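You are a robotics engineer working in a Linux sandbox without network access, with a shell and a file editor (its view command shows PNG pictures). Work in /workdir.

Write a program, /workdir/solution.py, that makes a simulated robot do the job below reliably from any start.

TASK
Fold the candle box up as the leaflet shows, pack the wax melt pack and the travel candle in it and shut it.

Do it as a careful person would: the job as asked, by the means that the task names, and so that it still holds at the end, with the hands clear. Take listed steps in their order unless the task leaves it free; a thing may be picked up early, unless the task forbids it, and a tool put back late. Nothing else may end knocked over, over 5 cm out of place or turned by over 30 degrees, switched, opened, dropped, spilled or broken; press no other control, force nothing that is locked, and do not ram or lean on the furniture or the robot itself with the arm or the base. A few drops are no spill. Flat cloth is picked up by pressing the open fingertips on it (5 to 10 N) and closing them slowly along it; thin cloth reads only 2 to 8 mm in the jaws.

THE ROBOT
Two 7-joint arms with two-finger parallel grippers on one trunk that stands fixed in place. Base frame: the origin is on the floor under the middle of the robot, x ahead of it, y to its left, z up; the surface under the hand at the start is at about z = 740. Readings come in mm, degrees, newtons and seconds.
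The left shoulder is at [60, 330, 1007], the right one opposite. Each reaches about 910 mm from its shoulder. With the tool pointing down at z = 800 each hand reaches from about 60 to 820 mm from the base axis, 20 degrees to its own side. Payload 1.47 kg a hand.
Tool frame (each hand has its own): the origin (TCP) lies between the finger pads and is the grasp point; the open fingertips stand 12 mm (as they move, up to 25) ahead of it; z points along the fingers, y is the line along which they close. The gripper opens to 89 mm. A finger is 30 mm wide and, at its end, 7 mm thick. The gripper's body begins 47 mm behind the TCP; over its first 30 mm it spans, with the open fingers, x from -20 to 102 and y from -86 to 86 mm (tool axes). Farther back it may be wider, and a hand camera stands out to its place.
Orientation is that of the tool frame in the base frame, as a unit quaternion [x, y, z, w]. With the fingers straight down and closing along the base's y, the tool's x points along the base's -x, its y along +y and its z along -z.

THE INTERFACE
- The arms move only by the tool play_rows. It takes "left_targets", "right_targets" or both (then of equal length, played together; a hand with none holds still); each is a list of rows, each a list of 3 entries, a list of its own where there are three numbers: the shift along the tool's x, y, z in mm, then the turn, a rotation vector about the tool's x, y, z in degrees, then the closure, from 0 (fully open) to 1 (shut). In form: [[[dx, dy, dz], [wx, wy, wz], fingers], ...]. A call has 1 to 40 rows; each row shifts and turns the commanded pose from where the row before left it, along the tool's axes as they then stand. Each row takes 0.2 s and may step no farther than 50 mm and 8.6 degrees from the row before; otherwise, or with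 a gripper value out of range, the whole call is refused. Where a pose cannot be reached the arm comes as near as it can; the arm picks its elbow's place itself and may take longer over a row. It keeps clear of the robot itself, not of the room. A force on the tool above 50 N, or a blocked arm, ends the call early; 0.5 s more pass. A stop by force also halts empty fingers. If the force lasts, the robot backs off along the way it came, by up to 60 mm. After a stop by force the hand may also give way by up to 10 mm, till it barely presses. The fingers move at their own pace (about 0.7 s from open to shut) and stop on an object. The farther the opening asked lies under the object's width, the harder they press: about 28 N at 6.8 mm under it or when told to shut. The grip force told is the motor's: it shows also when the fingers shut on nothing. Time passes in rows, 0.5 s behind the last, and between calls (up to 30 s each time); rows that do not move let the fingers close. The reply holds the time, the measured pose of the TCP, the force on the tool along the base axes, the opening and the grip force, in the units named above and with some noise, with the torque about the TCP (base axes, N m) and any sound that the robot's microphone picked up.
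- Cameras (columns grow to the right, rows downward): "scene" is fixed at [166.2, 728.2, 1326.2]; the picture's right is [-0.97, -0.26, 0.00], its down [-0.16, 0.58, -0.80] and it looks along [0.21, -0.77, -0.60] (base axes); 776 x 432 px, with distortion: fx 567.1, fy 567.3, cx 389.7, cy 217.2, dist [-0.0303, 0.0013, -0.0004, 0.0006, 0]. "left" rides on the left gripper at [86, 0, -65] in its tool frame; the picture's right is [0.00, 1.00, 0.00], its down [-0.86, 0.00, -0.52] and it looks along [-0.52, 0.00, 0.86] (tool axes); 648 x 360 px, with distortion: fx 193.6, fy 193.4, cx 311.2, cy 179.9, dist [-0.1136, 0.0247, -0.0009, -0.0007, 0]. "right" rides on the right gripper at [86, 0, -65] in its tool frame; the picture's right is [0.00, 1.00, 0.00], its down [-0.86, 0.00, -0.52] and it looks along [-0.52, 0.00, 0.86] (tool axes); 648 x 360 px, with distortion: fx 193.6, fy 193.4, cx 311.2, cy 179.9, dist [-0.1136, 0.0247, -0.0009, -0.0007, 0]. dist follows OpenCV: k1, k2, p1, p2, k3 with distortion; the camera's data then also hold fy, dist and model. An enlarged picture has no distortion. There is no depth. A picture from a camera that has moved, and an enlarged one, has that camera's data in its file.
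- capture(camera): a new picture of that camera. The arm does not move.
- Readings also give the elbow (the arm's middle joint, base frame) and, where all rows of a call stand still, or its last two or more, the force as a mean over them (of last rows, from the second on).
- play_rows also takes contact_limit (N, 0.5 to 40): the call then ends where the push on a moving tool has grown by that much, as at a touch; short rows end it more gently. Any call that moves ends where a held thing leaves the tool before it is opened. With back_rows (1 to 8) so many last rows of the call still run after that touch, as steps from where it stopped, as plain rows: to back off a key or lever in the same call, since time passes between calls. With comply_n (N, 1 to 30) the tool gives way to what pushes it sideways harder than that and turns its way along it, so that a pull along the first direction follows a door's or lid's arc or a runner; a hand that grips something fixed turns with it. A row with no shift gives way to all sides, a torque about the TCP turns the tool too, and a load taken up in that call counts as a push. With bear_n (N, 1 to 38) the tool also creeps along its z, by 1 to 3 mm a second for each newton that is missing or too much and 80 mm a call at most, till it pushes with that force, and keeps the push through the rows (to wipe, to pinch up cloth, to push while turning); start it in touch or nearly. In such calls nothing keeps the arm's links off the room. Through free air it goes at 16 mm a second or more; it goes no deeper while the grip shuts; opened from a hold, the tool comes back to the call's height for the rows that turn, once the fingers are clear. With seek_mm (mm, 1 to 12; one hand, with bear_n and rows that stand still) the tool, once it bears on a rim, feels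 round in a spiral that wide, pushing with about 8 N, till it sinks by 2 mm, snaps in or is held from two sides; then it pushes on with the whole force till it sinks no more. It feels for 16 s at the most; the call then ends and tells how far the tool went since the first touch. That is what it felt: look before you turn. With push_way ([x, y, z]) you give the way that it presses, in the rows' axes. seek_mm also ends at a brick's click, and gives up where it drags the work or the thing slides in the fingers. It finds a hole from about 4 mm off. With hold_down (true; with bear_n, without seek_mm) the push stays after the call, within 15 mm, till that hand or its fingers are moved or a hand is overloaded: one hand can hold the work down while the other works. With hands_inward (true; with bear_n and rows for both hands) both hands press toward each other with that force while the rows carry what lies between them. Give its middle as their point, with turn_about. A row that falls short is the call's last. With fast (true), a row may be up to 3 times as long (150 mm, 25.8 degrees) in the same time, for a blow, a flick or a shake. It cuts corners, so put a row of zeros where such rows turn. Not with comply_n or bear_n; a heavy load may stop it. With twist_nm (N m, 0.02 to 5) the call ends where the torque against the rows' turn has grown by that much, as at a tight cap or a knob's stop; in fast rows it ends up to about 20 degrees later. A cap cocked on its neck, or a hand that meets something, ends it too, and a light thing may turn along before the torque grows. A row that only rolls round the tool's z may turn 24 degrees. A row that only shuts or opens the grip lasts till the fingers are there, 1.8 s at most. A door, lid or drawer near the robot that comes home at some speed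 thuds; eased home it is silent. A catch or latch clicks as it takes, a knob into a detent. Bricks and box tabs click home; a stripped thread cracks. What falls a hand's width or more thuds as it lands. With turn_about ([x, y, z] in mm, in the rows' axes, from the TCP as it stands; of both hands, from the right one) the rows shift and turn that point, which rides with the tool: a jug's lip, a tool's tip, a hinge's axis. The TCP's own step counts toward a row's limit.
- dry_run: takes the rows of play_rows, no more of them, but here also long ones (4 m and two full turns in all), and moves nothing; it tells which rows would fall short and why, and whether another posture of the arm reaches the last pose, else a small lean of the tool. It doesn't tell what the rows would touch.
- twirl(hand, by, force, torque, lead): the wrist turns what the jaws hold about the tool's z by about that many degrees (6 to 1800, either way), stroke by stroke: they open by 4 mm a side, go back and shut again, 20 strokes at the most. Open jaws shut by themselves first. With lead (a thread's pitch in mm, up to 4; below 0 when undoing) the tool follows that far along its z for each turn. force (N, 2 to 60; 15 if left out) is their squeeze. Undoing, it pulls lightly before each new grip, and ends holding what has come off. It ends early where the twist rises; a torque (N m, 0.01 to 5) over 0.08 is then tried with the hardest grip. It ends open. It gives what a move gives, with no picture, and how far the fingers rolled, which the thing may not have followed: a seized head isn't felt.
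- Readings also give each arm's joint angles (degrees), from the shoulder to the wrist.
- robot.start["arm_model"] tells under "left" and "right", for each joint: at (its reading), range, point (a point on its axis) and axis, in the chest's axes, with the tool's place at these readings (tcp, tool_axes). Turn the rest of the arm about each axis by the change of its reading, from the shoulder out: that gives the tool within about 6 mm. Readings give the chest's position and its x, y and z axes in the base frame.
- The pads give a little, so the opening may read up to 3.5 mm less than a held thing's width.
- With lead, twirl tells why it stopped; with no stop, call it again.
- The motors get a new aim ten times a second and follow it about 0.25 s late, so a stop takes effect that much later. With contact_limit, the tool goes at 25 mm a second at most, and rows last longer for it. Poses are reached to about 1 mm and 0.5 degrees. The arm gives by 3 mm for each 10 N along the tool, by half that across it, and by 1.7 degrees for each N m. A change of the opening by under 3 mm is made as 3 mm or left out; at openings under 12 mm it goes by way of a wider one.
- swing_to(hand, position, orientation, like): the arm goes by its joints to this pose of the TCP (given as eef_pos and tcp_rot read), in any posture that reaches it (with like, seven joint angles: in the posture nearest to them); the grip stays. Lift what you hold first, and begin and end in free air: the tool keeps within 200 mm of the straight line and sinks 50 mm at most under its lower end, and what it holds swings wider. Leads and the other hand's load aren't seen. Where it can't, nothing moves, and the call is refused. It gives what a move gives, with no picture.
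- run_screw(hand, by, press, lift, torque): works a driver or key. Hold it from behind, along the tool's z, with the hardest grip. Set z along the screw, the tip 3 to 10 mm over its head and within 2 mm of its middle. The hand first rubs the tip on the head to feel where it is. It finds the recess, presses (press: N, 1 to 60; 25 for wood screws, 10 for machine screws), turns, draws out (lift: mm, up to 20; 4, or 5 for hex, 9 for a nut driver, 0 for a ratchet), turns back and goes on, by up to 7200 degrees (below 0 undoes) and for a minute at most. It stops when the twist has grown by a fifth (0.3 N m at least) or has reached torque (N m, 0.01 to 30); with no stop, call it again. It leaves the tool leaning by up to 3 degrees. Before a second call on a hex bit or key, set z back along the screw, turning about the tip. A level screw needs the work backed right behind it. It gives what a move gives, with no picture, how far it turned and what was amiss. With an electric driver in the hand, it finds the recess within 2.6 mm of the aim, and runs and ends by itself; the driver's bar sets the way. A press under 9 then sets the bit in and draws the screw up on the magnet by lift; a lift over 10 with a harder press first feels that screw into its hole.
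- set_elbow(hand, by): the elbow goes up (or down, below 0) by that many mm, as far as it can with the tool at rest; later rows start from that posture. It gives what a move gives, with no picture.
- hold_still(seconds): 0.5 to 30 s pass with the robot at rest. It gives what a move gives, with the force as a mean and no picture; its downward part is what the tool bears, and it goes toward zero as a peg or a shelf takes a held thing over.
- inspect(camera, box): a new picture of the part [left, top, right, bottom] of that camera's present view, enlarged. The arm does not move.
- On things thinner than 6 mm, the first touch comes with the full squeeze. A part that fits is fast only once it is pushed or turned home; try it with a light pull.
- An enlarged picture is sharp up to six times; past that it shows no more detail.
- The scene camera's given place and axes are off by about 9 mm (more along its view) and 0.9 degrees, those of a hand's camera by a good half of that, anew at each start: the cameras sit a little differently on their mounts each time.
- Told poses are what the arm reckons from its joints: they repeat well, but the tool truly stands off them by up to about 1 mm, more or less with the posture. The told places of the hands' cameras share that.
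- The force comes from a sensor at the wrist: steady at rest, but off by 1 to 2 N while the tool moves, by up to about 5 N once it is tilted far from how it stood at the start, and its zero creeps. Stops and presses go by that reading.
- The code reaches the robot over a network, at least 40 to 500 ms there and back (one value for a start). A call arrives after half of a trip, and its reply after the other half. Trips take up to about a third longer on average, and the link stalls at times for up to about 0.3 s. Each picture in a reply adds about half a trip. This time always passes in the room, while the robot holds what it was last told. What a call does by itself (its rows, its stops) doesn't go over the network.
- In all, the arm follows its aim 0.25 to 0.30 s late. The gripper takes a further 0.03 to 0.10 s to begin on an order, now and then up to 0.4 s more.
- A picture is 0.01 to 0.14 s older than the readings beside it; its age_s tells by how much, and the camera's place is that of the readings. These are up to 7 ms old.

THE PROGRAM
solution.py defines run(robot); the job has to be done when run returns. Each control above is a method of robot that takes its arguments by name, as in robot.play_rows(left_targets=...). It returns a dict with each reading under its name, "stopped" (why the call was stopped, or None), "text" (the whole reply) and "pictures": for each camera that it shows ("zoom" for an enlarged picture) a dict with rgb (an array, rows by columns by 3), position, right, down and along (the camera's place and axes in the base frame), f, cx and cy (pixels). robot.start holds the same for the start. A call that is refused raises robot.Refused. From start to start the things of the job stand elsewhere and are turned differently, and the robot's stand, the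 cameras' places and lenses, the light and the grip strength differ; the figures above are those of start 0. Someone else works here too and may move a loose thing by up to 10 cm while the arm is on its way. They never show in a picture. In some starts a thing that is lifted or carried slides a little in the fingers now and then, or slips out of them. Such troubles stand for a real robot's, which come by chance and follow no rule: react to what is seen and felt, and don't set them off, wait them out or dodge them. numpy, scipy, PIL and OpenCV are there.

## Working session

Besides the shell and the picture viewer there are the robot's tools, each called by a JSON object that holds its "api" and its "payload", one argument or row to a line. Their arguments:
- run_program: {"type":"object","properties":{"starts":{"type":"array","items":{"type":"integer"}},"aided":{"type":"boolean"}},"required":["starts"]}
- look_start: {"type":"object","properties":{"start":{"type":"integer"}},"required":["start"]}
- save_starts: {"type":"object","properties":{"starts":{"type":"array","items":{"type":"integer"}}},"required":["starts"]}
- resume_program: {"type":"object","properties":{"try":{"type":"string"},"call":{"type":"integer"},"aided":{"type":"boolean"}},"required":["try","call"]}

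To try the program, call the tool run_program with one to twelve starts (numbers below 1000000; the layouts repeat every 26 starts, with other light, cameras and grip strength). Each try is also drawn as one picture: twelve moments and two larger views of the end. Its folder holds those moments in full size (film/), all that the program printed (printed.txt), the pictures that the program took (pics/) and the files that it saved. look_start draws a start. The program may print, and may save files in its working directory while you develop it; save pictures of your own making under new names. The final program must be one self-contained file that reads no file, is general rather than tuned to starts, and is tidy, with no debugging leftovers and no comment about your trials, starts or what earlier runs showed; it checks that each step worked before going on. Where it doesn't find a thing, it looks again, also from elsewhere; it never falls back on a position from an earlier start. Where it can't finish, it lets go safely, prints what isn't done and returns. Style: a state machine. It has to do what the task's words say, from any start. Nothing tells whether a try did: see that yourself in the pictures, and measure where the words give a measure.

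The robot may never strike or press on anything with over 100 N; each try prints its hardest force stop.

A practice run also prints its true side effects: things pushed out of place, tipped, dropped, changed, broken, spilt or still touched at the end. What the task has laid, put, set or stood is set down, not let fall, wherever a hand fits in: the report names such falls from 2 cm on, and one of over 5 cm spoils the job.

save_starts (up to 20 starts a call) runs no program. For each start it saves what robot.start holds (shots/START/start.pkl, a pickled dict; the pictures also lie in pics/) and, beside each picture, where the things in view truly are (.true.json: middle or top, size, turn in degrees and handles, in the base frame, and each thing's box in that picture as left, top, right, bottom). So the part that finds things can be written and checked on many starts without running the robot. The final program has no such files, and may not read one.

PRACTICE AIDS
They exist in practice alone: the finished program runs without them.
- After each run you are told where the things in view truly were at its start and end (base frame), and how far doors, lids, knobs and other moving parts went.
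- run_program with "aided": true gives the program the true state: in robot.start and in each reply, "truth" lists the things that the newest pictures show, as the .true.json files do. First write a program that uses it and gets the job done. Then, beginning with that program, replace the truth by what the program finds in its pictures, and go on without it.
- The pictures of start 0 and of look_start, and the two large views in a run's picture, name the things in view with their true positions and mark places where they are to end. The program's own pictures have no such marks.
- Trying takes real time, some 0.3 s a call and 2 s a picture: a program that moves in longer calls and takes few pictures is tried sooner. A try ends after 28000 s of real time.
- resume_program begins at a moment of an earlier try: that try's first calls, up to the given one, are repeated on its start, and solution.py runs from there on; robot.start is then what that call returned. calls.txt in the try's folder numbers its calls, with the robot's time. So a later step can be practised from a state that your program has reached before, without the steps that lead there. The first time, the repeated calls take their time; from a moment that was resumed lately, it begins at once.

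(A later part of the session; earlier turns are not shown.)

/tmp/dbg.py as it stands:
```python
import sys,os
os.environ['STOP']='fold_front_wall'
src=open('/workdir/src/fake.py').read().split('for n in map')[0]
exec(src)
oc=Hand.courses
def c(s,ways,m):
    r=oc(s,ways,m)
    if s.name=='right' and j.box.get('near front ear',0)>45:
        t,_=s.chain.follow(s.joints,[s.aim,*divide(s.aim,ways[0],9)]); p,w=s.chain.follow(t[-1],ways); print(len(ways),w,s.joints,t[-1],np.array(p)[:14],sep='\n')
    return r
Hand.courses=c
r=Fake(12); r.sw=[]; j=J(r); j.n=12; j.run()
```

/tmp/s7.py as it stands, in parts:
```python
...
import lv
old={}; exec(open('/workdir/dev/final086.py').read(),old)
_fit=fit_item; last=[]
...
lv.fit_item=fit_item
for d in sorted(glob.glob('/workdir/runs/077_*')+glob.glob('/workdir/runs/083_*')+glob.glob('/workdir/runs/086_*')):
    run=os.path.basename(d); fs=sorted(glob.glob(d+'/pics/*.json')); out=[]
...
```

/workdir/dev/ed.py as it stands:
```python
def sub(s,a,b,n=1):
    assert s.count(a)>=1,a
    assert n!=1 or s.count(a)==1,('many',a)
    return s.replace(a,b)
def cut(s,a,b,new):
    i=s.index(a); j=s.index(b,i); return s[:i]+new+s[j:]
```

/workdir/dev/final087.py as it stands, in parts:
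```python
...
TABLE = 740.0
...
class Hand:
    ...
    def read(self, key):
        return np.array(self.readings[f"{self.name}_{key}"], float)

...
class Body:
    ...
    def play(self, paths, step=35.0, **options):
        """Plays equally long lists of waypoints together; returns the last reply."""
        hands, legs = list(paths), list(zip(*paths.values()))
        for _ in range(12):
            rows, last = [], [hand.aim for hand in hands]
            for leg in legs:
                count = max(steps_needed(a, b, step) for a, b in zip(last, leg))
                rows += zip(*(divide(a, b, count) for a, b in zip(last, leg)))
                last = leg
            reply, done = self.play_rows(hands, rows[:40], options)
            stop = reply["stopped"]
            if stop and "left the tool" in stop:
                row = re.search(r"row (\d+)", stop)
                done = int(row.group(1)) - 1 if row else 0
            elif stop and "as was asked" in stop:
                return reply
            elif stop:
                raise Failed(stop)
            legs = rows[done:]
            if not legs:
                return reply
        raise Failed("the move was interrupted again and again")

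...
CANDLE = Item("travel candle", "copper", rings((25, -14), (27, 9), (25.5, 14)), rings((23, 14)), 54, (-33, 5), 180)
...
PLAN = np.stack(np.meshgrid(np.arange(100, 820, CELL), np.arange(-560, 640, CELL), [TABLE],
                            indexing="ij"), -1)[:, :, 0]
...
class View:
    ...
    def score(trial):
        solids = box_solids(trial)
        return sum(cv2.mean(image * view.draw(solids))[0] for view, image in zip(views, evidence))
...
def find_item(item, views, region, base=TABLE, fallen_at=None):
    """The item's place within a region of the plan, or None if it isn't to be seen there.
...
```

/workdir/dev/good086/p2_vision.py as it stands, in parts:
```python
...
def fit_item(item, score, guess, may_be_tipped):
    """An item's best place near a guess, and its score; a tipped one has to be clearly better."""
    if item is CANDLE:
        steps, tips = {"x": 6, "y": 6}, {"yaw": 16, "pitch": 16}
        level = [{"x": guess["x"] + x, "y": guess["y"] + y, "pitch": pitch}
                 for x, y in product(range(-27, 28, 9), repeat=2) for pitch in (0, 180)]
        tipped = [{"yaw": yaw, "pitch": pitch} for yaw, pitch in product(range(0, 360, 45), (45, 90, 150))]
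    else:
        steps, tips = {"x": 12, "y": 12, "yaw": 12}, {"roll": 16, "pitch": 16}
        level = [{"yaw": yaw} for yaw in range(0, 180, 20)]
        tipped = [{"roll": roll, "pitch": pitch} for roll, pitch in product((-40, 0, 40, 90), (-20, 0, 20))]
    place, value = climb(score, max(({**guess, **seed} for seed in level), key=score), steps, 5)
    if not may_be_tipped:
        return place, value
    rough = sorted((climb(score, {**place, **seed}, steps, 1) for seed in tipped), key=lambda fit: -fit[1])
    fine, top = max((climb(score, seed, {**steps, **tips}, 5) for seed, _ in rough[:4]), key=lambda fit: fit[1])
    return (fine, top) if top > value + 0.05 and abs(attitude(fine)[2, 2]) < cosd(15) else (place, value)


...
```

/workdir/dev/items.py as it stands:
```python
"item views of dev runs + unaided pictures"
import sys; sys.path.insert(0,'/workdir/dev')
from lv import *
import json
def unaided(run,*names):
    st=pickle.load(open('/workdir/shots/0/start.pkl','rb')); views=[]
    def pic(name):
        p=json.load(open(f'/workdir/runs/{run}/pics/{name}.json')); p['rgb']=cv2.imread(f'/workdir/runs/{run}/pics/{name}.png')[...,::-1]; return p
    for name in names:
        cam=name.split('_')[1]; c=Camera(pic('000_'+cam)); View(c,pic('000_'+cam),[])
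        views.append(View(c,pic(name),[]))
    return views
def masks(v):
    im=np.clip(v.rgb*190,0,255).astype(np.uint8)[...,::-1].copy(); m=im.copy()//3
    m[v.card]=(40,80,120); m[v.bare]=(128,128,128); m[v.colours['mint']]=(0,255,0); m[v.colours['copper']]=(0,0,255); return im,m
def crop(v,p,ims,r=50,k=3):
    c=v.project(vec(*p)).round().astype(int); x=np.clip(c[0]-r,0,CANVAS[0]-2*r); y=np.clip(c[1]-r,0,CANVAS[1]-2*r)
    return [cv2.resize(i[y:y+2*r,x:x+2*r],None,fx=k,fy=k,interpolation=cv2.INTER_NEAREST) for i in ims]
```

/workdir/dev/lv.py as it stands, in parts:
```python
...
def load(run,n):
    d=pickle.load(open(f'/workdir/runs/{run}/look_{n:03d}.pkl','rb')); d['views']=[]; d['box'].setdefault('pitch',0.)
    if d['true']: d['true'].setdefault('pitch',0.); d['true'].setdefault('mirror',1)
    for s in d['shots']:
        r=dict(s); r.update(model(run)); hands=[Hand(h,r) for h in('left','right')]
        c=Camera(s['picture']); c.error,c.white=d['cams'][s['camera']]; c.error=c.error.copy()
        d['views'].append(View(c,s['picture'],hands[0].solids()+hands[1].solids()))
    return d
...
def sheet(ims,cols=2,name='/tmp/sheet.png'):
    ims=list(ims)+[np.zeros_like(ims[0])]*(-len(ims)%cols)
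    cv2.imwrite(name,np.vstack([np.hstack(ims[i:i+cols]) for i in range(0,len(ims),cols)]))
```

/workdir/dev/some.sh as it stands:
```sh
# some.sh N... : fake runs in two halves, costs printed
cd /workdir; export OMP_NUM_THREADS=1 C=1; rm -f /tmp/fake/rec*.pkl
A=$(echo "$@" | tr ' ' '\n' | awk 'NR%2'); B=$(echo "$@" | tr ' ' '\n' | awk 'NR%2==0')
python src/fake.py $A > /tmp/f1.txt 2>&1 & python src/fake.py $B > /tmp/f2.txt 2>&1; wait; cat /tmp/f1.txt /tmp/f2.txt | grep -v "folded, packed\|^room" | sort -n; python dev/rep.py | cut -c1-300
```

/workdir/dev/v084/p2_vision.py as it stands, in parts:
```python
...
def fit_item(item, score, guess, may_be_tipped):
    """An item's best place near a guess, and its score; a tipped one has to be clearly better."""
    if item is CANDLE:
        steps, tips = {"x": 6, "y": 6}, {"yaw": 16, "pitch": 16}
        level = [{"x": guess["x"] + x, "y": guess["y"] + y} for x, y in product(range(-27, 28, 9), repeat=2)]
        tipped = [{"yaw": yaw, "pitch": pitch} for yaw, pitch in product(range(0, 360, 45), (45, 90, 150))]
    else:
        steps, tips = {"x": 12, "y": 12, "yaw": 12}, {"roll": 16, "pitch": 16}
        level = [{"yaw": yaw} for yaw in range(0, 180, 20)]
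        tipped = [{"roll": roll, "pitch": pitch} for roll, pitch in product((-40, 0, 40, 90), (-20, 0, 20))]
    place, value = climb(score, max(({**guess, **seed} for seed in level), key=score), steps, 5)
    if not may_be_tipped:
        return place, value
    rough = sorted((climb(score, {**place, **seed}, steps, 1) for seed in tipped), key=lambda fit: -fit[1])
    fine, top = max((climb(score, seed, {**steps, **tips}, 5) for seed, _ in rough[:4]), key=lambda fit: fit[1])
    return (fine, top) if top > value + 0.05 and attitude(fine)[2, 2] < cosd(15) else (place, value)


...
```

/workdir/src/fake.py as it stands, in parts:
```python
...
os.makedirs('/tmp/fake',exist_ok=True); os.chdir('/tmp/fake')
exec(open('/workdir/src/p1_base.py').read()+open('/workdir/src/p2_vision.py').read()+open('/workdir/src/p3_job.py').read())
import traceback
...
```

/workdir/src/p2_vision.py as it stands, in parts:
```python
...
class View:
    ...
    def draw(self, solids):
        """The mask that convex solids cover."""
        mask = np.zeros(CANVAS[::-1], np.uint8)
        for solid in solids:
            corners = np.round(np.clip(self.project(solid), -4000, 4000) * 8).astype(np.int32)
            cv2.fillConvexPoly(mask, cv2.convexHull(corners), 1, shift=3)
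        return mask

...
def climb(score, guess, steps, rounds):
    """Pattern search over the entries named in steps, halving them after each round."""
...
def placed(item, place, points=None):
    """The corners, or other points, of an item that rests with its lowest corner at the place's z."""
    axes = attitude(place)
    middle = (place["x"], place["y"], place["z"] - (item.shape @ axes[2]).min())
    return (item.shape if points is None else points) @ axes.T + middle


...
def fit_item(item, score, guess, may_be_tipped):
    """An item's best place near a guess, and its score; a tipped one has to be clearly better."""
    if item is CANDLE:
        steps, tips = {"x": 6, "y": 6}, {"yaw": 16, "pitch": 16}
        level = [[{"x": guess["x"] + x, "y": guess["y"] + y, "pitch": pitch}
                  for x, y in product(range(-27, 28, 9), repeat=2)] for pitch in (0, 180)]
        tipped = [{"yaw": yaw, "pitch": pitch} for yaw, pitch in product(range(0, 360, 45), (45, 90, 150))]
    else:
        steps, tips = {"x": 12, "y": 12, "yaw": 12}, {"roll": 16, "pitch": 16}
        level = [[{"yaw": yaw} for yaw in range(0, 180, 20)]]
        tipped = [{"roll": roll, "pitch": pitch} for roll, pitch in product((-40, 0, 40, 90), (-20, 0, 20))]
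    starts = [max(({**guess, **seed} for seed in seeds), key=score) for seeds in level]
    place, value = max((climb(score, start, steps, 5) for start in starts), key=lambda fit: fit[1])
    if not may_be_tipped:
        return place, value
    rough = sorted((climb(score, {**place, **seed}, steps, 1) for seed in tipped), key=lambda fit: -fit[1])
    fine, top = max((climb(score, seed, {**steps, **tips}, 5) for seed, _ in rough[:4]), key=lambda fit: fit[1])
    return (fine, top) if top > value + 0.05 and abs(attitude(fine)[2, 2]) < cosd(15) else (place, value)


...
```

```bash
cd /workdir; cat > /tmp/s8.py <<'E'
import sys; sys.path.insert(0,'/workdir/dev')
from items import *
import lv
_fit=fit_item
def fit_item(item,score,guess,t):
    r=_fit(item,score,guess,t); 
    best=max((score({**guess,'x':guess['x']+x,'y':guess['y']+y}),x,y) for x in range(-36,37,2) for y in range(-36,37,2))
    print('  guess',guess['x'],guess['y'],'->',r,'brute',best); return r
lv.fit_item=fit_item
v,=unaided('087_start257','308_left'); im,m=masks(v)
print(find_item(CANDLE,[v],(PLAN[...,0]>250)&(PLAN[...,0]<650)&(abs(PLAN[...,1])<350),TABLE+2.6))
ims=crop(v,(440,11,760),[im,m],100,2.4)
v,=unaided('087_start251','024_left'); im,m=masks(v); ims+=crop(v,(620,80,740),[im],120,2)
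sheet(ims,3)
E
python /tmp/s8.py
```

```text
  guess 424.0 16.0 -> ({'yaw': 0.0, 'roll': 0.0, 'pitch': 0, 'x': np.float64(425.125), 'y': np.float64(8.125), 'z': 742.6}, np.float64(0.6515513126491647)) brute (np.float64(0.5655120481927711), 0, -8)
{'yaw': 0.0, 'roll': 0.0, 'pitch': 0, 'x': np.float64(425.125), 'y': np.float64(8.125), 'z': 742.6}
```

View /tmp/sheet.png

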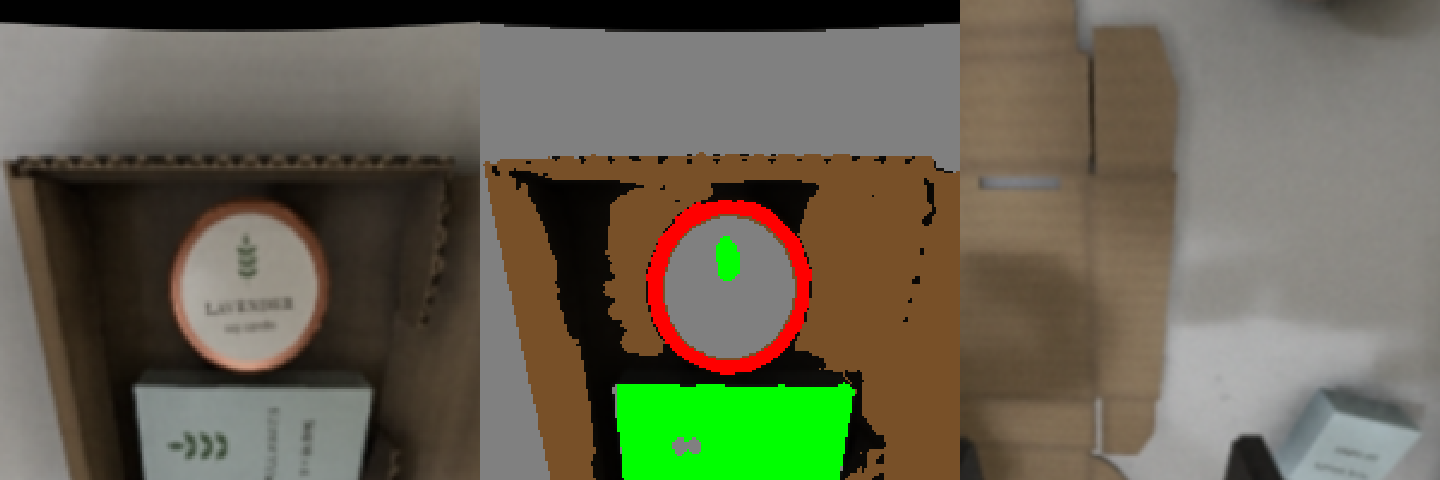

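```bash
cd /workdir; cat > /tmp/s9.py <<'E'
import sys; sys.path.insert(0,'/workdir/dev')
from items import *
import lv,time
rng=np.random.default_rng(0)
V=[unaided(r,n)[0] for r,n in (('087_start257','308_left'),('086_start241','315_left'),('086_start243','310_left'),('086_start244','310_left'),('086_start240','332_left'),('077_start218','314_left'),('083_start247','371_left')) if os.path.exists(f'/workdir/runs/{r}/pics/{n}.png')]
_fit=fit_item; last=[]
def fit_item(item,score,guess,t):
    r=_fit(item,score,guess,t); last.append((guess['x'],guess['y'],r[0]['x'],r[0]['y'],r[0]['pitch'],r[1]*100)); return r
lv.fit_item=fit_item
for v in V:
    miss=0; t=time.time(); lo=1
    for k in range(25):
        v.camera.error[:]=rng.normal(0,[3,3,3,.4,.4,.4]); last.clear()
        p=find_item(CANDLE,[v],(PLAN[...,0]>250)&(PLAN[...,0]<650)&(abs(PLAN[...,1])<350),TABLE+2.6)
        if not p or p['pitch']: miss+=1; print('   ',v.camera.error,np.array(last).round())
        else: lo=min(lo,max(l[-1] for l in last)/100)
    print(miss,round(lo,2),round((time.time()-t)/25,2))
E
OMP_NUM_THREADS=1 python /tmp/s9.py
```

```text
    [ 3.9  2.8 -2.1 -0.5 -0.2  0. ] [[424.  24. 428.  13. 180.  19.]]
    [ 2.7  0.3 -2.2 -0.4 -0.2  0.1] [[420.  24. 426.  10. 180.  18.]]
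    [-0.5 -3.2  2.6 -0.5 -0.3  0.2] [[420.  20. 394.  48.   0.  17.]]
3 0.48 0.05
0 0.59 0.05
    [-2.8  2.   1.  -0.2 -0.4  0.1] [[440.  24. 410.  50.   0.  22.]]
    [-2.3  0.6 -1.3  0.3  0.4 -0.1] [[436.  32. 408.  56.   0.  22.]]
    [-0.2 -1.6  2.2  0.4  0.3  0.8] [[436.  36. 406.  58.   0.  23.]]
3 0.53 0.05
0 0.63 0.05
    [1.4 4.7 5.4 0.  0.4 0.4] [[492. -52. 484. -41.   0.  45.]
 [460.   0. 451.  -0.   0.  17.]]
    [-2.1 -5.1  0.1 -0.7 -0.1  0.2] [[476. -64. 476. -46.   0.  44.]
 [472.  -4. 444.  -4.   0.  16.]]
    [-4.3  0.1  3.7  0.1  0.2  0.4] [[480. -28. 479. -46.   0.  43.]
 [476. -88. 488. -49. 180.  15.]]
    [ 5.2  0.5  3.7 -0.  -0.2  0.1] [[480. -20. 480. -38.   0.  44.]
 [476. -80. 448. -78.   0.  16.]]
    [ 2.9 -1.1  2.2 -0.3 -0.3  0.2] [[484. -56. 479. -41.   0.  45.]
 [460.   0. 487. -43. 180.  16.]]
    [-1.8  2.3  7.2 -0.7 -0.3  0.4] [[484. -28. 486. -45.   0.  39.]
 [480. -88. 495. -48. 180.  15.]]
    [ 2.6 -1.8  4.1  0.1  0.2  0.2] [[476. -24. 478. -40.   0.  40.]
 [472. -84. 487. -40. 180.  15.]]
    [-1.  -6.1  1.6  0.3  0.2  0.4] [[472. -24. 472. -43.   0.  40.]
 [468. -84. 440. -84.   0.  16.]]
    [-4.4  2.5  5.6 -0.4 -0.  -0.3] [[488. -36. 484. -48.   0.  43.]]
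9 0.46 0.08
0 0.48 0.09
```

```bash
cd /workdir; python - <<'E'
exec(open('/workdir/dev/ed.py').read())
p='/workdir/src/p2_vision.py'; s=open(p).read()
s=sub(s,'''        level = [[{"x": guess["x"] + x, "y": guess["y"] + y, "pitch": pitch}
                  for x, y in product(range(-27, 28, 9), repeat=2)] for pitch in (0, 180)]
''','''        level = [{"x": guess["x"] + x, "y": guess["y"] + y, "pitch": 180}
                 for x, y in product(range(-27, 28, 9), repeat=2)]
''')
s=sub(s,'''        level = [[{"yaw": yaw} for yaw in range(0, 180, 20)]]
''','''        level = [{"yaw": yaw} for yaw in range(0, 180, 20)]
''')
s=sub(s,'''    starts = [max(({**guess, **seed} for seed in seeds), key=score) for seeds in level]
    place, value = max((climb(score, start, steps, 5) for start in starts), key=lambda fit: fit[1])
''','''    first = climb(score, max(({**guess, **seed} for seed in level), key=score), steps, 5)
    place, value = max(first, climb(score, {**first[0], "pitch": 0}, steps, 5), key=lambda fit: fit[1])
''')
s=sub(s,'''    """An item's best place near a guess, and its score; a tipped one has to be clearly better."""
''','''    """An item's best place near a guess, and its score; a tipped one has to be clearly better.

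    The candle is first fitted upside down: its full outline is found from farther off than the rim round its label.
    """
''')
open(p,'w').write(s)
E
OMP_NUM_THREADS=1 python /tmp/s9.py | grep -v "^ "; sed -i "s/final086/final087/; s/>1: out/>1.5: out/; s#glob.glob('/workdir/runs/086_\*')#glob.glob('/workdir/runs/08[67]_*')#" /tmp/s7.py; OMP_NUM_THREADS=1 python /tmp/s7.py
python - <<'E'
import sys; sys.path.insert(0,'/workdir/dev')
from items import *
ims=[]
for r,n,p in (('086_start240','332_left',(481,-43,768)),('083_start247','371_left',(327,103,768))):
    v,=unaided(r,n); im,m=masks(v); pl=find_item(CANDLE,[v],(PLAN[...,0]>250)&(PLAN[...,0]<650)&(abs(PLAN[...,1])<350),TABLE+2.6); print(pl)
    a,b=crop(v,p,[im,m],40,4)
    mm=np.zeros_like(m); mm[v.draw([placed(CANDLE,pl)])>0]=255; mm[v.draw([placed(CANDLE,pl,CANDLE.label)])>0]=0; mm[...,2]=v.colours['copper']*255
    ims+=[a,b,crop(v,p,[mm],40,4)[0]]
sheet(ims,3)
E
```

```text
5 0.59 0.04
0 0.59 0.04
12 0.53 0.04
0 0.63 0.04
7 0.45 0.06
0 0.47 0.07
077_start213 320 wax 0.83 [410.   58.8 180.2] [420.5  55.  137.5]
077_start217 295B tra 0.24 None [382.6   8.2   0. ]
083_start227 262 wax 0.87 [ 532.5 -135.8  110.2] [ 532.8 -136.5  112. ]
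083_start234 277 wax 0.92 [508.  -74.8  48.8] [508.5 -74.2  50.5]
083_start235 279B tra 0.71 [559.8 186.2   0. ] [561.6 185.5   0. ]
083_start247 358 wax 0.82 [388.8 100.2 179. ] [391.8  98.  159.5]
086_start241 279 wax 0.83 [523.5 -38.8 -13.5] [521.  -38.  166.8]
086_start243 333 wax 0.98 [381.2  25.5   0.5] [381.2  25.5 182.5]
087_start256 312B wax 0.48 [392.2  56.5  99. ] [393.   53.5 103.5]
{'yaw': 0.0, 'roll': 0.0, 'pitch': 0, 'x': np.float64(477.5), 'y': np.float64(-43.375), 'z': 742.6}Traceback (most recent call last):
  File "<stdin>", line 5, in <module>
  File "/workdir/dev/items.py", line 11, in unaided
    views.append(View(c,pic(name),[]))
                        ~~~^^^^^^
  File "/workdir/dev/items.py", line 8, in pic
    p=json.load(open(f'/workdir/runs/{run}/pics/{name}.json')); p['rgb']=cv2.imread(f'/workdir/runs/{run}/pics/{name}.png')[...,::-1]; return p
                ~~~~^^^^^^^^^^^^^^^^^^^^^^^^^^^^^^^^^^^^^^^^^
FileNotFoundError: [Errno 2] No such file or directory: '/workdir/runs/083_start247/pics/371_left.json'
```

View /tmp/sheet.png

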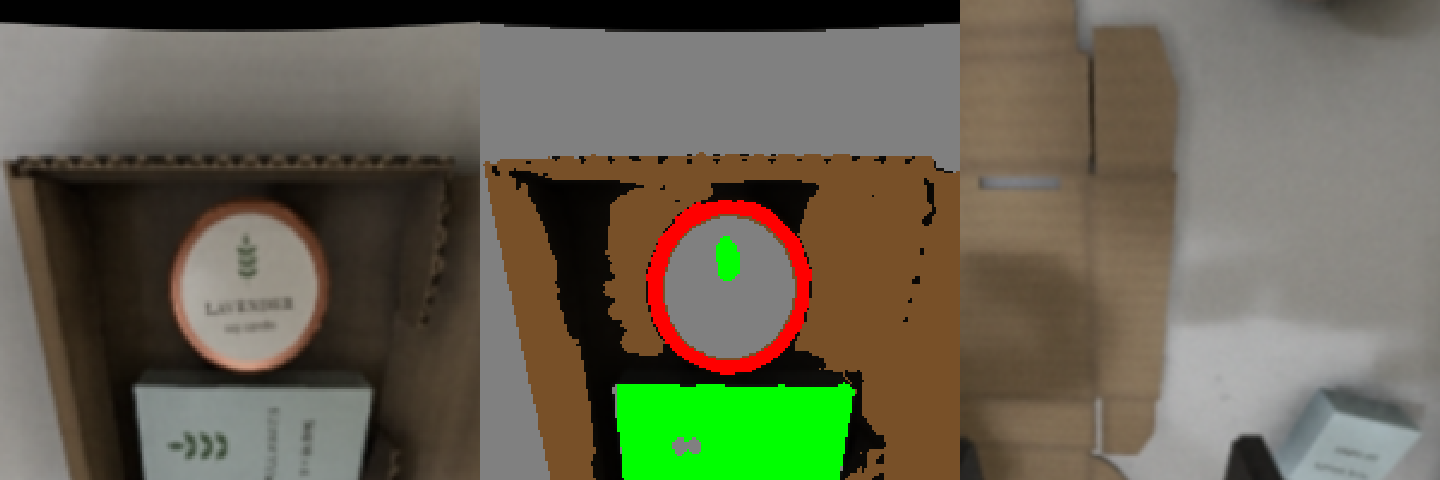

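```bash
cd /workdir; python - <<'E'
exec(open('/workdir/dev/ed.py').read())
p='/workdir/src/p2_vision.py'; s=open(p).read()
s=sub(s,'''        level = [{"x": guess["x"] + x, "y": guess["y"] + y, "pitch": 180}
                 for x, y in product(range(-27, 28, 9), repeat=2)]
''','''        level = [{"x": guess["x"] + x, "y": guess["y"] + y, "pitch": pitch}
                 for x, y in product(range(-28, 29, 4), repeat=2) for pitch in (0, 180)]
''')
s=sub(s,'''    first = climb(score, max(({**guess, **seed} for seed in level), key=score), steps, 5)
    place, value = max(first, climb(score, {**first[0], "pitch": 0}, steps, 5), key=lambda fit: fit[1])
''','''    place = max(({**guess, **seed} for seed in level), key=score)
    for _ in range(2):
        place, value = climb(score, place, steps, 5)
''')
s=sub(s,'''    """An item's best place near a guess, and its score; a tipped one has to be clearly better.

    The candle is first fitted upside down: its full outline is found from farther off than the rim round its label.
    """
''','''    """An item's best place near a guess, and its score; a tipped one has to be clearly better."""
''')
open(p,'w').write(s)
E
OMP_NUM_THREADS=1 python /tmp/s9.py | grep -v "^ ";  OMP_NUM_THREADS=1 python /tmp/s7.py
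python - <<'E'
import sys; sys.path.insert(0,'/workdir/dev')
from items import *
ims=[]
for r,n,p in (('086_start240','332_left',(481,-43,768)),('077_start218','314_left',None)):
    v,=unaided(r,n); im,m=masks(v); pl=find_item(CANDLE,[v],(PLAN[...,0]>250)&(PLAN[...,0]<650)&(abs(PLAN[...,1])<350),TABLE+2.6); p=(pl['x'],pl['y'],768)
    a,b=crop(v,p,[im,m],40,4)
    mm=np.zeros_like(m); mm[v.draw([placed(CANDLE,pl)])>0]=255; mm[v.draw([placed(CANDLE,pl,CANDLE.label)])>0]=0; mm[...,2]=v.colours['copper']*255
    ims+=[a,b,crop(v,p,[mm],40,4)[0]]
sheet(ims,3)
E
```

```text
0 0.48 0.15
0 0.6 0.14
0 0.54 0.15
0 0.64 0.15
8 0.45 0.25
0 0.48 0.26
077_start213 283 tra 0.55 [ 549.8 -344.     0. ] [ 550.  -338.5    0. ] | 320 wax 0.83 [410.   58.8 180.2] [420.5  55.  137.5]
077_start216 283 tra 0.56 [ 636.  -419.5    0. ] [ 636.  -417.8    0. ]
083_start227 262 wax 0.87 [ 532.5 -135.8  110.2] [ 532.8 -136.5  112. ]
083_start228 263 tra 0.74 [ 701.1 -256.8    0. ] [ 703.8 -258.2    0. ]
083_start234 277 wax 0.92 [508.  -74.8  48.8] [508.5 -74.2  50.5]
083_start235 279B tra 0.71 [559.6 186.5   0. ] [561.6 185.5   0. ]
083_start247 358 wax 0.82 [388.8 100.2 179. ] [391.8  98.  159.5]
086_start241 279 wax 0.83 [523.5 -38.8 -13.5] [521.  -38.  166.8]
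086_start243 333 wax 0.98 [381.2  25.5   0.5] [381.2  25.5 182.5]
086_start244 285B tra 0.46 [581.5 209.5   0. ] None
087_start256 312B wax 0.48 [392.2  56.5  99. ] [393.   53.5 103.5]
```

View /tmp/sheet.png

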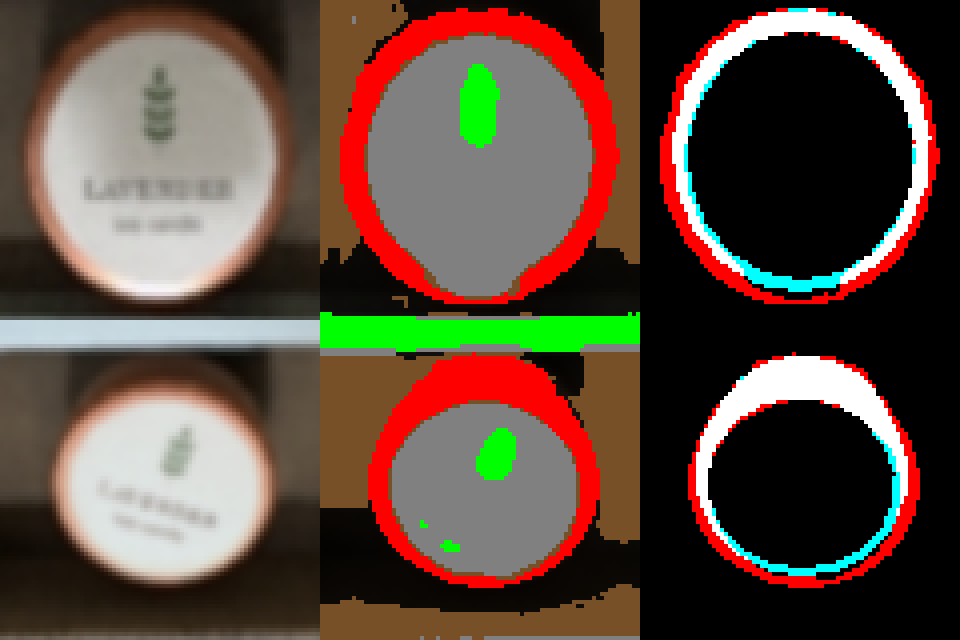

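```bash
cd /workdir; for r in 087_start256 083_start230; do sed -n '112,150p' runs/$r/calls.txt | sed 's/ s / /; s/play_rows/p/' | tr '\n' ';'; echo; done; python - <<'E'
import json,glob,numpy as np
for run in ('087_start256','083_start230'):
    fs=[f for f in sorted(glob.glob(f'/workdir/runs/{run}/pics/*.json')) if 125<int(f.split('/')[-1][:3])<190]
    print(run,' | '.join('%s %s'%(f.split('/')[-1][:-5],np.round(json.load(open(f))['position']).astype(int).tolist()) for f in fs))
E
STOP=fold_back_ears sh dev/some.sh 22 48 74 100 126 152 2>&1 | tail -12; cat dev/dbg.py | head -30
```

```text
112 239.3 capture;113 241.6 p;114 242.6 p;115 247.2 p;116 253.1 hold_still;117 257.9 p;118 262.1 p;119 263.7 p;120 268.3 p;121 274.1 hold_still;122 277.7 p;123 279.4 p;124 283.1 p;125 284.5 p;126 284.8 capture;127 285.3 capture;128 288.2 p;129 290.1 p;130 292.9 p;131 293.2 capture;132 293.6 capture;133 295.8 p;134 297.4 p;135 302.1 p;136 307.9 hold_still;137 311.6 p;138 315.8 p;139 316.8 p;140 321.4 p;141 327.2 hold_still;142 330.9 p;143 332.5 p;144 338.1 p;145 340.5 swing_to;146 341.9 p;147 346.4 p;148 346.7 capture;149 347.2 capture;150 349.6 p;
112 260.1 capture;113 262.5 p;114 264.3 p;115 269.1 p;116 275.0 hold_still;117 278.9 p;118 283.2 p;119 284.4 p;120 289.2 p;121 295.2 hold_still;122 299.1 p;123 300.9 p;124 307.4 p;125 310.2 p;126 310.6 capture;127 311.2 capture;128 313.8 p;129 315.8 p;130 318.9 p;131 319.3 capture;132 320.0 capture;133 322.4 p;134 324.1 p;135 329.0 p;136 334.9 hold_still;137 338.7 p;138 343.1 p;139 344.8 p;140 349.6 p;141 355.6 hold_still;142 359.7 p;143 361.5 p;144 367.5 p;145 370.3 swing_to;146 372.7 p;147 377.2 p;148 377.7 capture;149 378.4 capture;150 381.0 p;
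087_start256 134_left [332, 274, 939] | 135_right [400, -133, 922] | 140_left [332, 274, 939] | 141_right [399, -135, 818] | 158_left [404, 320, 923] | 159_right [331, -84, 939] | 163_left [399, 319, 817] | 164_right [331, -84, 939] | 183_left [464, 312, 904] | 184_right [328, -28, 908] | 187_left [464, 312, 904] | 188_right [330, -28, 808]
083_start230 136_left [334, 282, 938] | 137_right [401, -126, 922] | 141_left [334, 282, 939] | 142_right [400, -127, 818] | 159_left [404, 329, 922] | 160_right [332, -78, 939] | 165_left [402, 329, 817] | 166_right [331, -78, 939] | 185_left [468, 321, 904] | 186_right [329, -20, 908] | 189_left [468, 321, 904]
22 cnR15 cnL15* fnR33 fnL35* cfL17 cfR11 ffL18 ffR19 ffR21* ffL16
48 cnR15 cnL15* fnR34 fnL36* cfL25 cfR18* ffR0 ffL19* ffR6 ffL2 ffR17* ffL11*
74 cnR15 cnL15* fnR34 fnL36* cfL17 cfR11 ffL18 ffR19 ffR21* ffL15
100 cnR15 cnL15* fnR36 fnL38* cfL18 cfR12 ffL16 ffR17 ffR21* ffL15
126 cnR15 cnL15* fnR31 fnL33* cfL19 cfR14 ffR0 ffL24* ffR8 ffL3 ffR18* ffL11*
152 cnR15 cnL15* fnR36 fnL38* cfL20 cfR12 ffL20* ffR5 ffR17* ffL11*
fold_far_side lim 2 11#22(L1:431) 11#74(L1:431)
COSTS 
6 t 218.8000000000001 swings 4.166666666666667
"dbg.py N STATE : cost breakdown of the plans in one state of a fake run"
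import sys,os
N,STATE=sys.argv[1:3]; sys.argv=sys.argv[:1]
exec(open('/workdir/src/fake.py').read())
oc=Body.best_courses
def bc(self,hand,ahead,free):
    r=oc(self,hand,ahead,free)
    if STATE in [f.name for f in traceback.extract_stack()]:
        other=self.other(hand); ah=list(takewhile(lambda m: hand.name not in m.approaching,ahead)); ways=[m.ways[hand.name] for m in ah]
        grip=np.array([gripper_balls(*m.ways[other.name][:2]) for m in ah]); theirs=self.courses_ahead(other,hand,ahead,free)
        print(hand.name,ways[0].position,'now',hand.joints,'box',round(self.box['x']),round(self.box['y']),round(self.box['yaw']))
        for c in r[:int(os.environ.get('K',4))]:
            q=c.swing.posture if c.swing else hand.joints
            q=hand.chain.follow(q,[c.swing.end if c.swing else hand.aim,ways[0]])[0][-1]
            path,_=hand.chain.follow(q,ways); S=np.max([hand.chain.strains(p) for p in path],axis=0)
            t=min(theirs,key=lambda t:t.cost+crowding(c.limbs,t.limbs))
            print('  %.0f'%c.cost,'S' if c.swing else '-',q,'strain',S,'grip %.0f their %.0f limbs %.0f'%(crowding(c.limbs,grip),t.cost,crowding(c.limbs,t.limbs)))
    return r
Body.best_courses=bc
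os.environ['STOP']=os.environ.get('STOP') or ST[ST.index(STATE)+1]
n=int(N); r=Fake(n); r.sw=[]; j=J(r); j.n=n%26; j.rng=np.random.default_rng(n); j.noise=n>=26; j.run()
```

```bash
cd /workdir; sed -n '172,215p' runs/077_start221/calls.txt | sed 's/ s / /; s/play_rows/p/' | tr '\n' ';'; echo; sed -n '/^def begin/,$p' runs/081_start221/solution.py | sed -n '16,80p'; head -3 runs/079_start221/log.txt runs/078_start221/log.txt | cut -c1-420
```

```text
172 368.7 p;173 371.5 p;174 373.2 p;175 375.1 p;176 376.6 p;177 379.7 p;178 381.2 swing_to;179 383.7 p;180 385.9 p;181 388.1 p;182 388.5 capture;183 388.7 capture;184 394.0 p;185 395.8 swing_to;186 397.2 p;187 399.6 p;188 399.8 capture;189 400.0 capture;190 402.3 p;191 403.7 p;192 403.9 capture;193 404.2 capture;194 405.4 p;195 407.1 p;196 412.1 p;197 415.8 p;198 418.9 p;199 420.6 p;200 423.4 p;201 425.1 p;202 427.8 p;203 430.4 p;204 432.4 p;205 434.4 p;206 436.3 p;207 438.9 p;208 441.7 p;209 441.9 capture;210 442.2 capture;211 443.7 p;212 443.9 capture;213 444.1 capture;214 445.6 p;215 445.8 capture;
    s.log('  *', tag, {k: round(float(b[k]), 1) for k in ('front', 'top', 'inner', 'near', 'far', 'near front ear', 'far front ear')}, 'F', s.tip(s.front).round(1), 'K', s.tip(s.rear).round(1), 'tilt', s.truth['candle box']['tilt']); s.box = keep
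def run(robot):
    s = begin(robot); front, rear = s.front, s.rear
    front.aim = front.aim._replace(closure=1.0); rear.aim = rear.aim._replace(closure=1.0)
    s.move(rear, rear.shifted(25 * UP), step=8); fine(s)
    for a in (12, 12):
        way = front.aim._replace(axes=turn(UP, a) @ front.aim.axes)
        s.move(front, *divide(front.aim, way, 6), bear_n=32, push_way=[0, 0, 1], hold_down=True); fine(s)
    for force in (8, 20, 32):
        s.bear(rear, force, -UP); fine(s)
    print(re.sub(r"'", '', open('log.txt').read()))
==> runs/079_start221/log.txt <==
{'front': 88.9, 'top': 34.6, 'inner': 111.8, 'back': 0.0, 'lid': 0.0, 'flap': 0.0, 'near': 89.2, 'near front ear': 89.4, 'near back ear': 82.0, 'near wing': 1.4, 'far': 83.4, 'far front ear': 89.2, 'far back ear': 81.4, 'far wing': 1.4, 'rise': 0.0, 'pitch': 0.0, 'mirror': 1.0, 'x': 372.2, 'y': 117.2, 'yaw': -177.9}
#1 t338 wait F[-0.9 -6.1 -0.5]@[-33 -30 11] K[1.8 6.7 -4.3]@[69 13 8] w3.6 RS=89 LFE=89 IW=115 WT=35 RBE=82 LS=84 FW=89 LBE=81 
 * {'front': 89.2, 'top': 35.1, 'inner': 115.6, 'near': 89.2, 'far': 84.4, 'near front ear': 89.4, 'far front ear': 89.3} F [-33.8 -29.8 10.5] K [68.5 13 7.5] tilt 0

==> runs/078_start221/log.txt <==
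{'front': 89.5, 'top': 70.6, 'inner': 106.3, 'back': -0.0, 'lid': 0.0, 'flap': 0.0, 'near': 88.5, 'near front ear': 89.5, 'near back ear': 82.0, 'near wing': 0.0, 'far': 87.8, 'far front ear': 89.5, 'far back ear': 81.4, 'far wing': 1.4, 'rise': 0.0, 'pitch': 0.0, 'mirror': 1.0, 'x': 371.0, 'y': 120.1, 'yaw': -177.2}
#1 t374 wait F[0.5 -1.6 -32.4]@[-35 -41 2] K[-9.4 -13.7 -37.6]@[49 -63 44] LFE=90 IW=106 FW=90 WT=71 RFE=90 LS=88 RS=88 LBE=81 RBE=82 
 * {'front': 89.5, 'top': 70.6, 'inner': 106.2, 'near': 88.4, 'far': 87.8, 'near front ear': 89.5, 'far front ear': 89.5} F [-34.5 -40.7 2.3] K [49.1 -61.8 44 ] tilt 0
```

```bash
cd /workdir; ls; ls dev | head -100; ls runs | tail -20; cmp solution.py dev/final087.py && echo same; wc -l src/*.py solution.py; diff -r src dev/good087 | head -80
```

```text
__pycache__
dev
pics
runs
shots
solution.py
src
start0
__pycache__
allfake.sh
armfit.py
brief.sh
cam.py
cl.sh
clear.py
configs.pkl
core.py
dbg.py
ed.py
ev.py
exp_at.py
exp_draw.py
exp_fan.py
exp_lift.py
exp_peel.py
exp_peel2.py
exp_side.py
final077.py
final083.py
final086.py
final087.py
gap.py
good075
good083
good086
good087
items.py
itemstats.py
last.sh
lib.py
lid.py
lidev.py
lv.py
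p1_before_075.py
p1_before_075b.py
p3_before_072.py
p3_before_075.py
part.sh
plan.py
probe_fit.py
probe_fit2.py
probes.pkl
rep.py
replay.py
sheet.py
shut.py
some.sh
startkeys.json
top.py
trace.py
trueposes.pkl
v.py
v084
086_start240
086_start241
086_start242
086_start243
086_start244
086_start245
086_start246
086_start249
087_start248
087_start250
087_start251
087_start252
087_start253
087_start254
087_start255
087_start256
087_start257
087_start258
087_start260
087_start261
same
   167 src/dev_tail.py
    98 src/fake.py
   497 src/p1_base.py
   445 src/p2_vision.py
  1041 src/p3_job.py
  1982 solution.py
  4230 total
Only in src: build.sh
Only in src: dev_tail.py
Only in src: fake.py
diff -r src/p2_vision.py dev/good087/p2_vision.py
393,394c393,394
<         level = [{"x": guess["x"] + x, "y": guess["y"] + y, "pitch": pitch}
<                  for x, y in product(range(-28, 29, 4), repeat=2) for pitch in (0, 180)]
---
>         level = [[{"x": guess["x"] + x, "y": guess["y"] + y, "pitch": pitch}
>                   for x, y in product(range(-27, 28, 9), repeat=2)] for pitch in (0, 180)]
398c398
<         level = [{"yaw": yaw} for yaw in range(0, 180, 20)]
---
>         level = [[{"yaw": yaw} for yaw in range(0, 180, 20)]]
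400,402c400,401
<     place = max(({**guess, **seed} for seed in level), key=score)
<     for _ in range(2):
<         place, value = climb(score, place, steps, 5)
---
>     starts = [max(({**guess, **seed} for seed in seeds), key=score) for seeds in level]
>     place, value = max((climb(score, start, steps, 5) for start in starts), key=lambda fit: fit[1])
```

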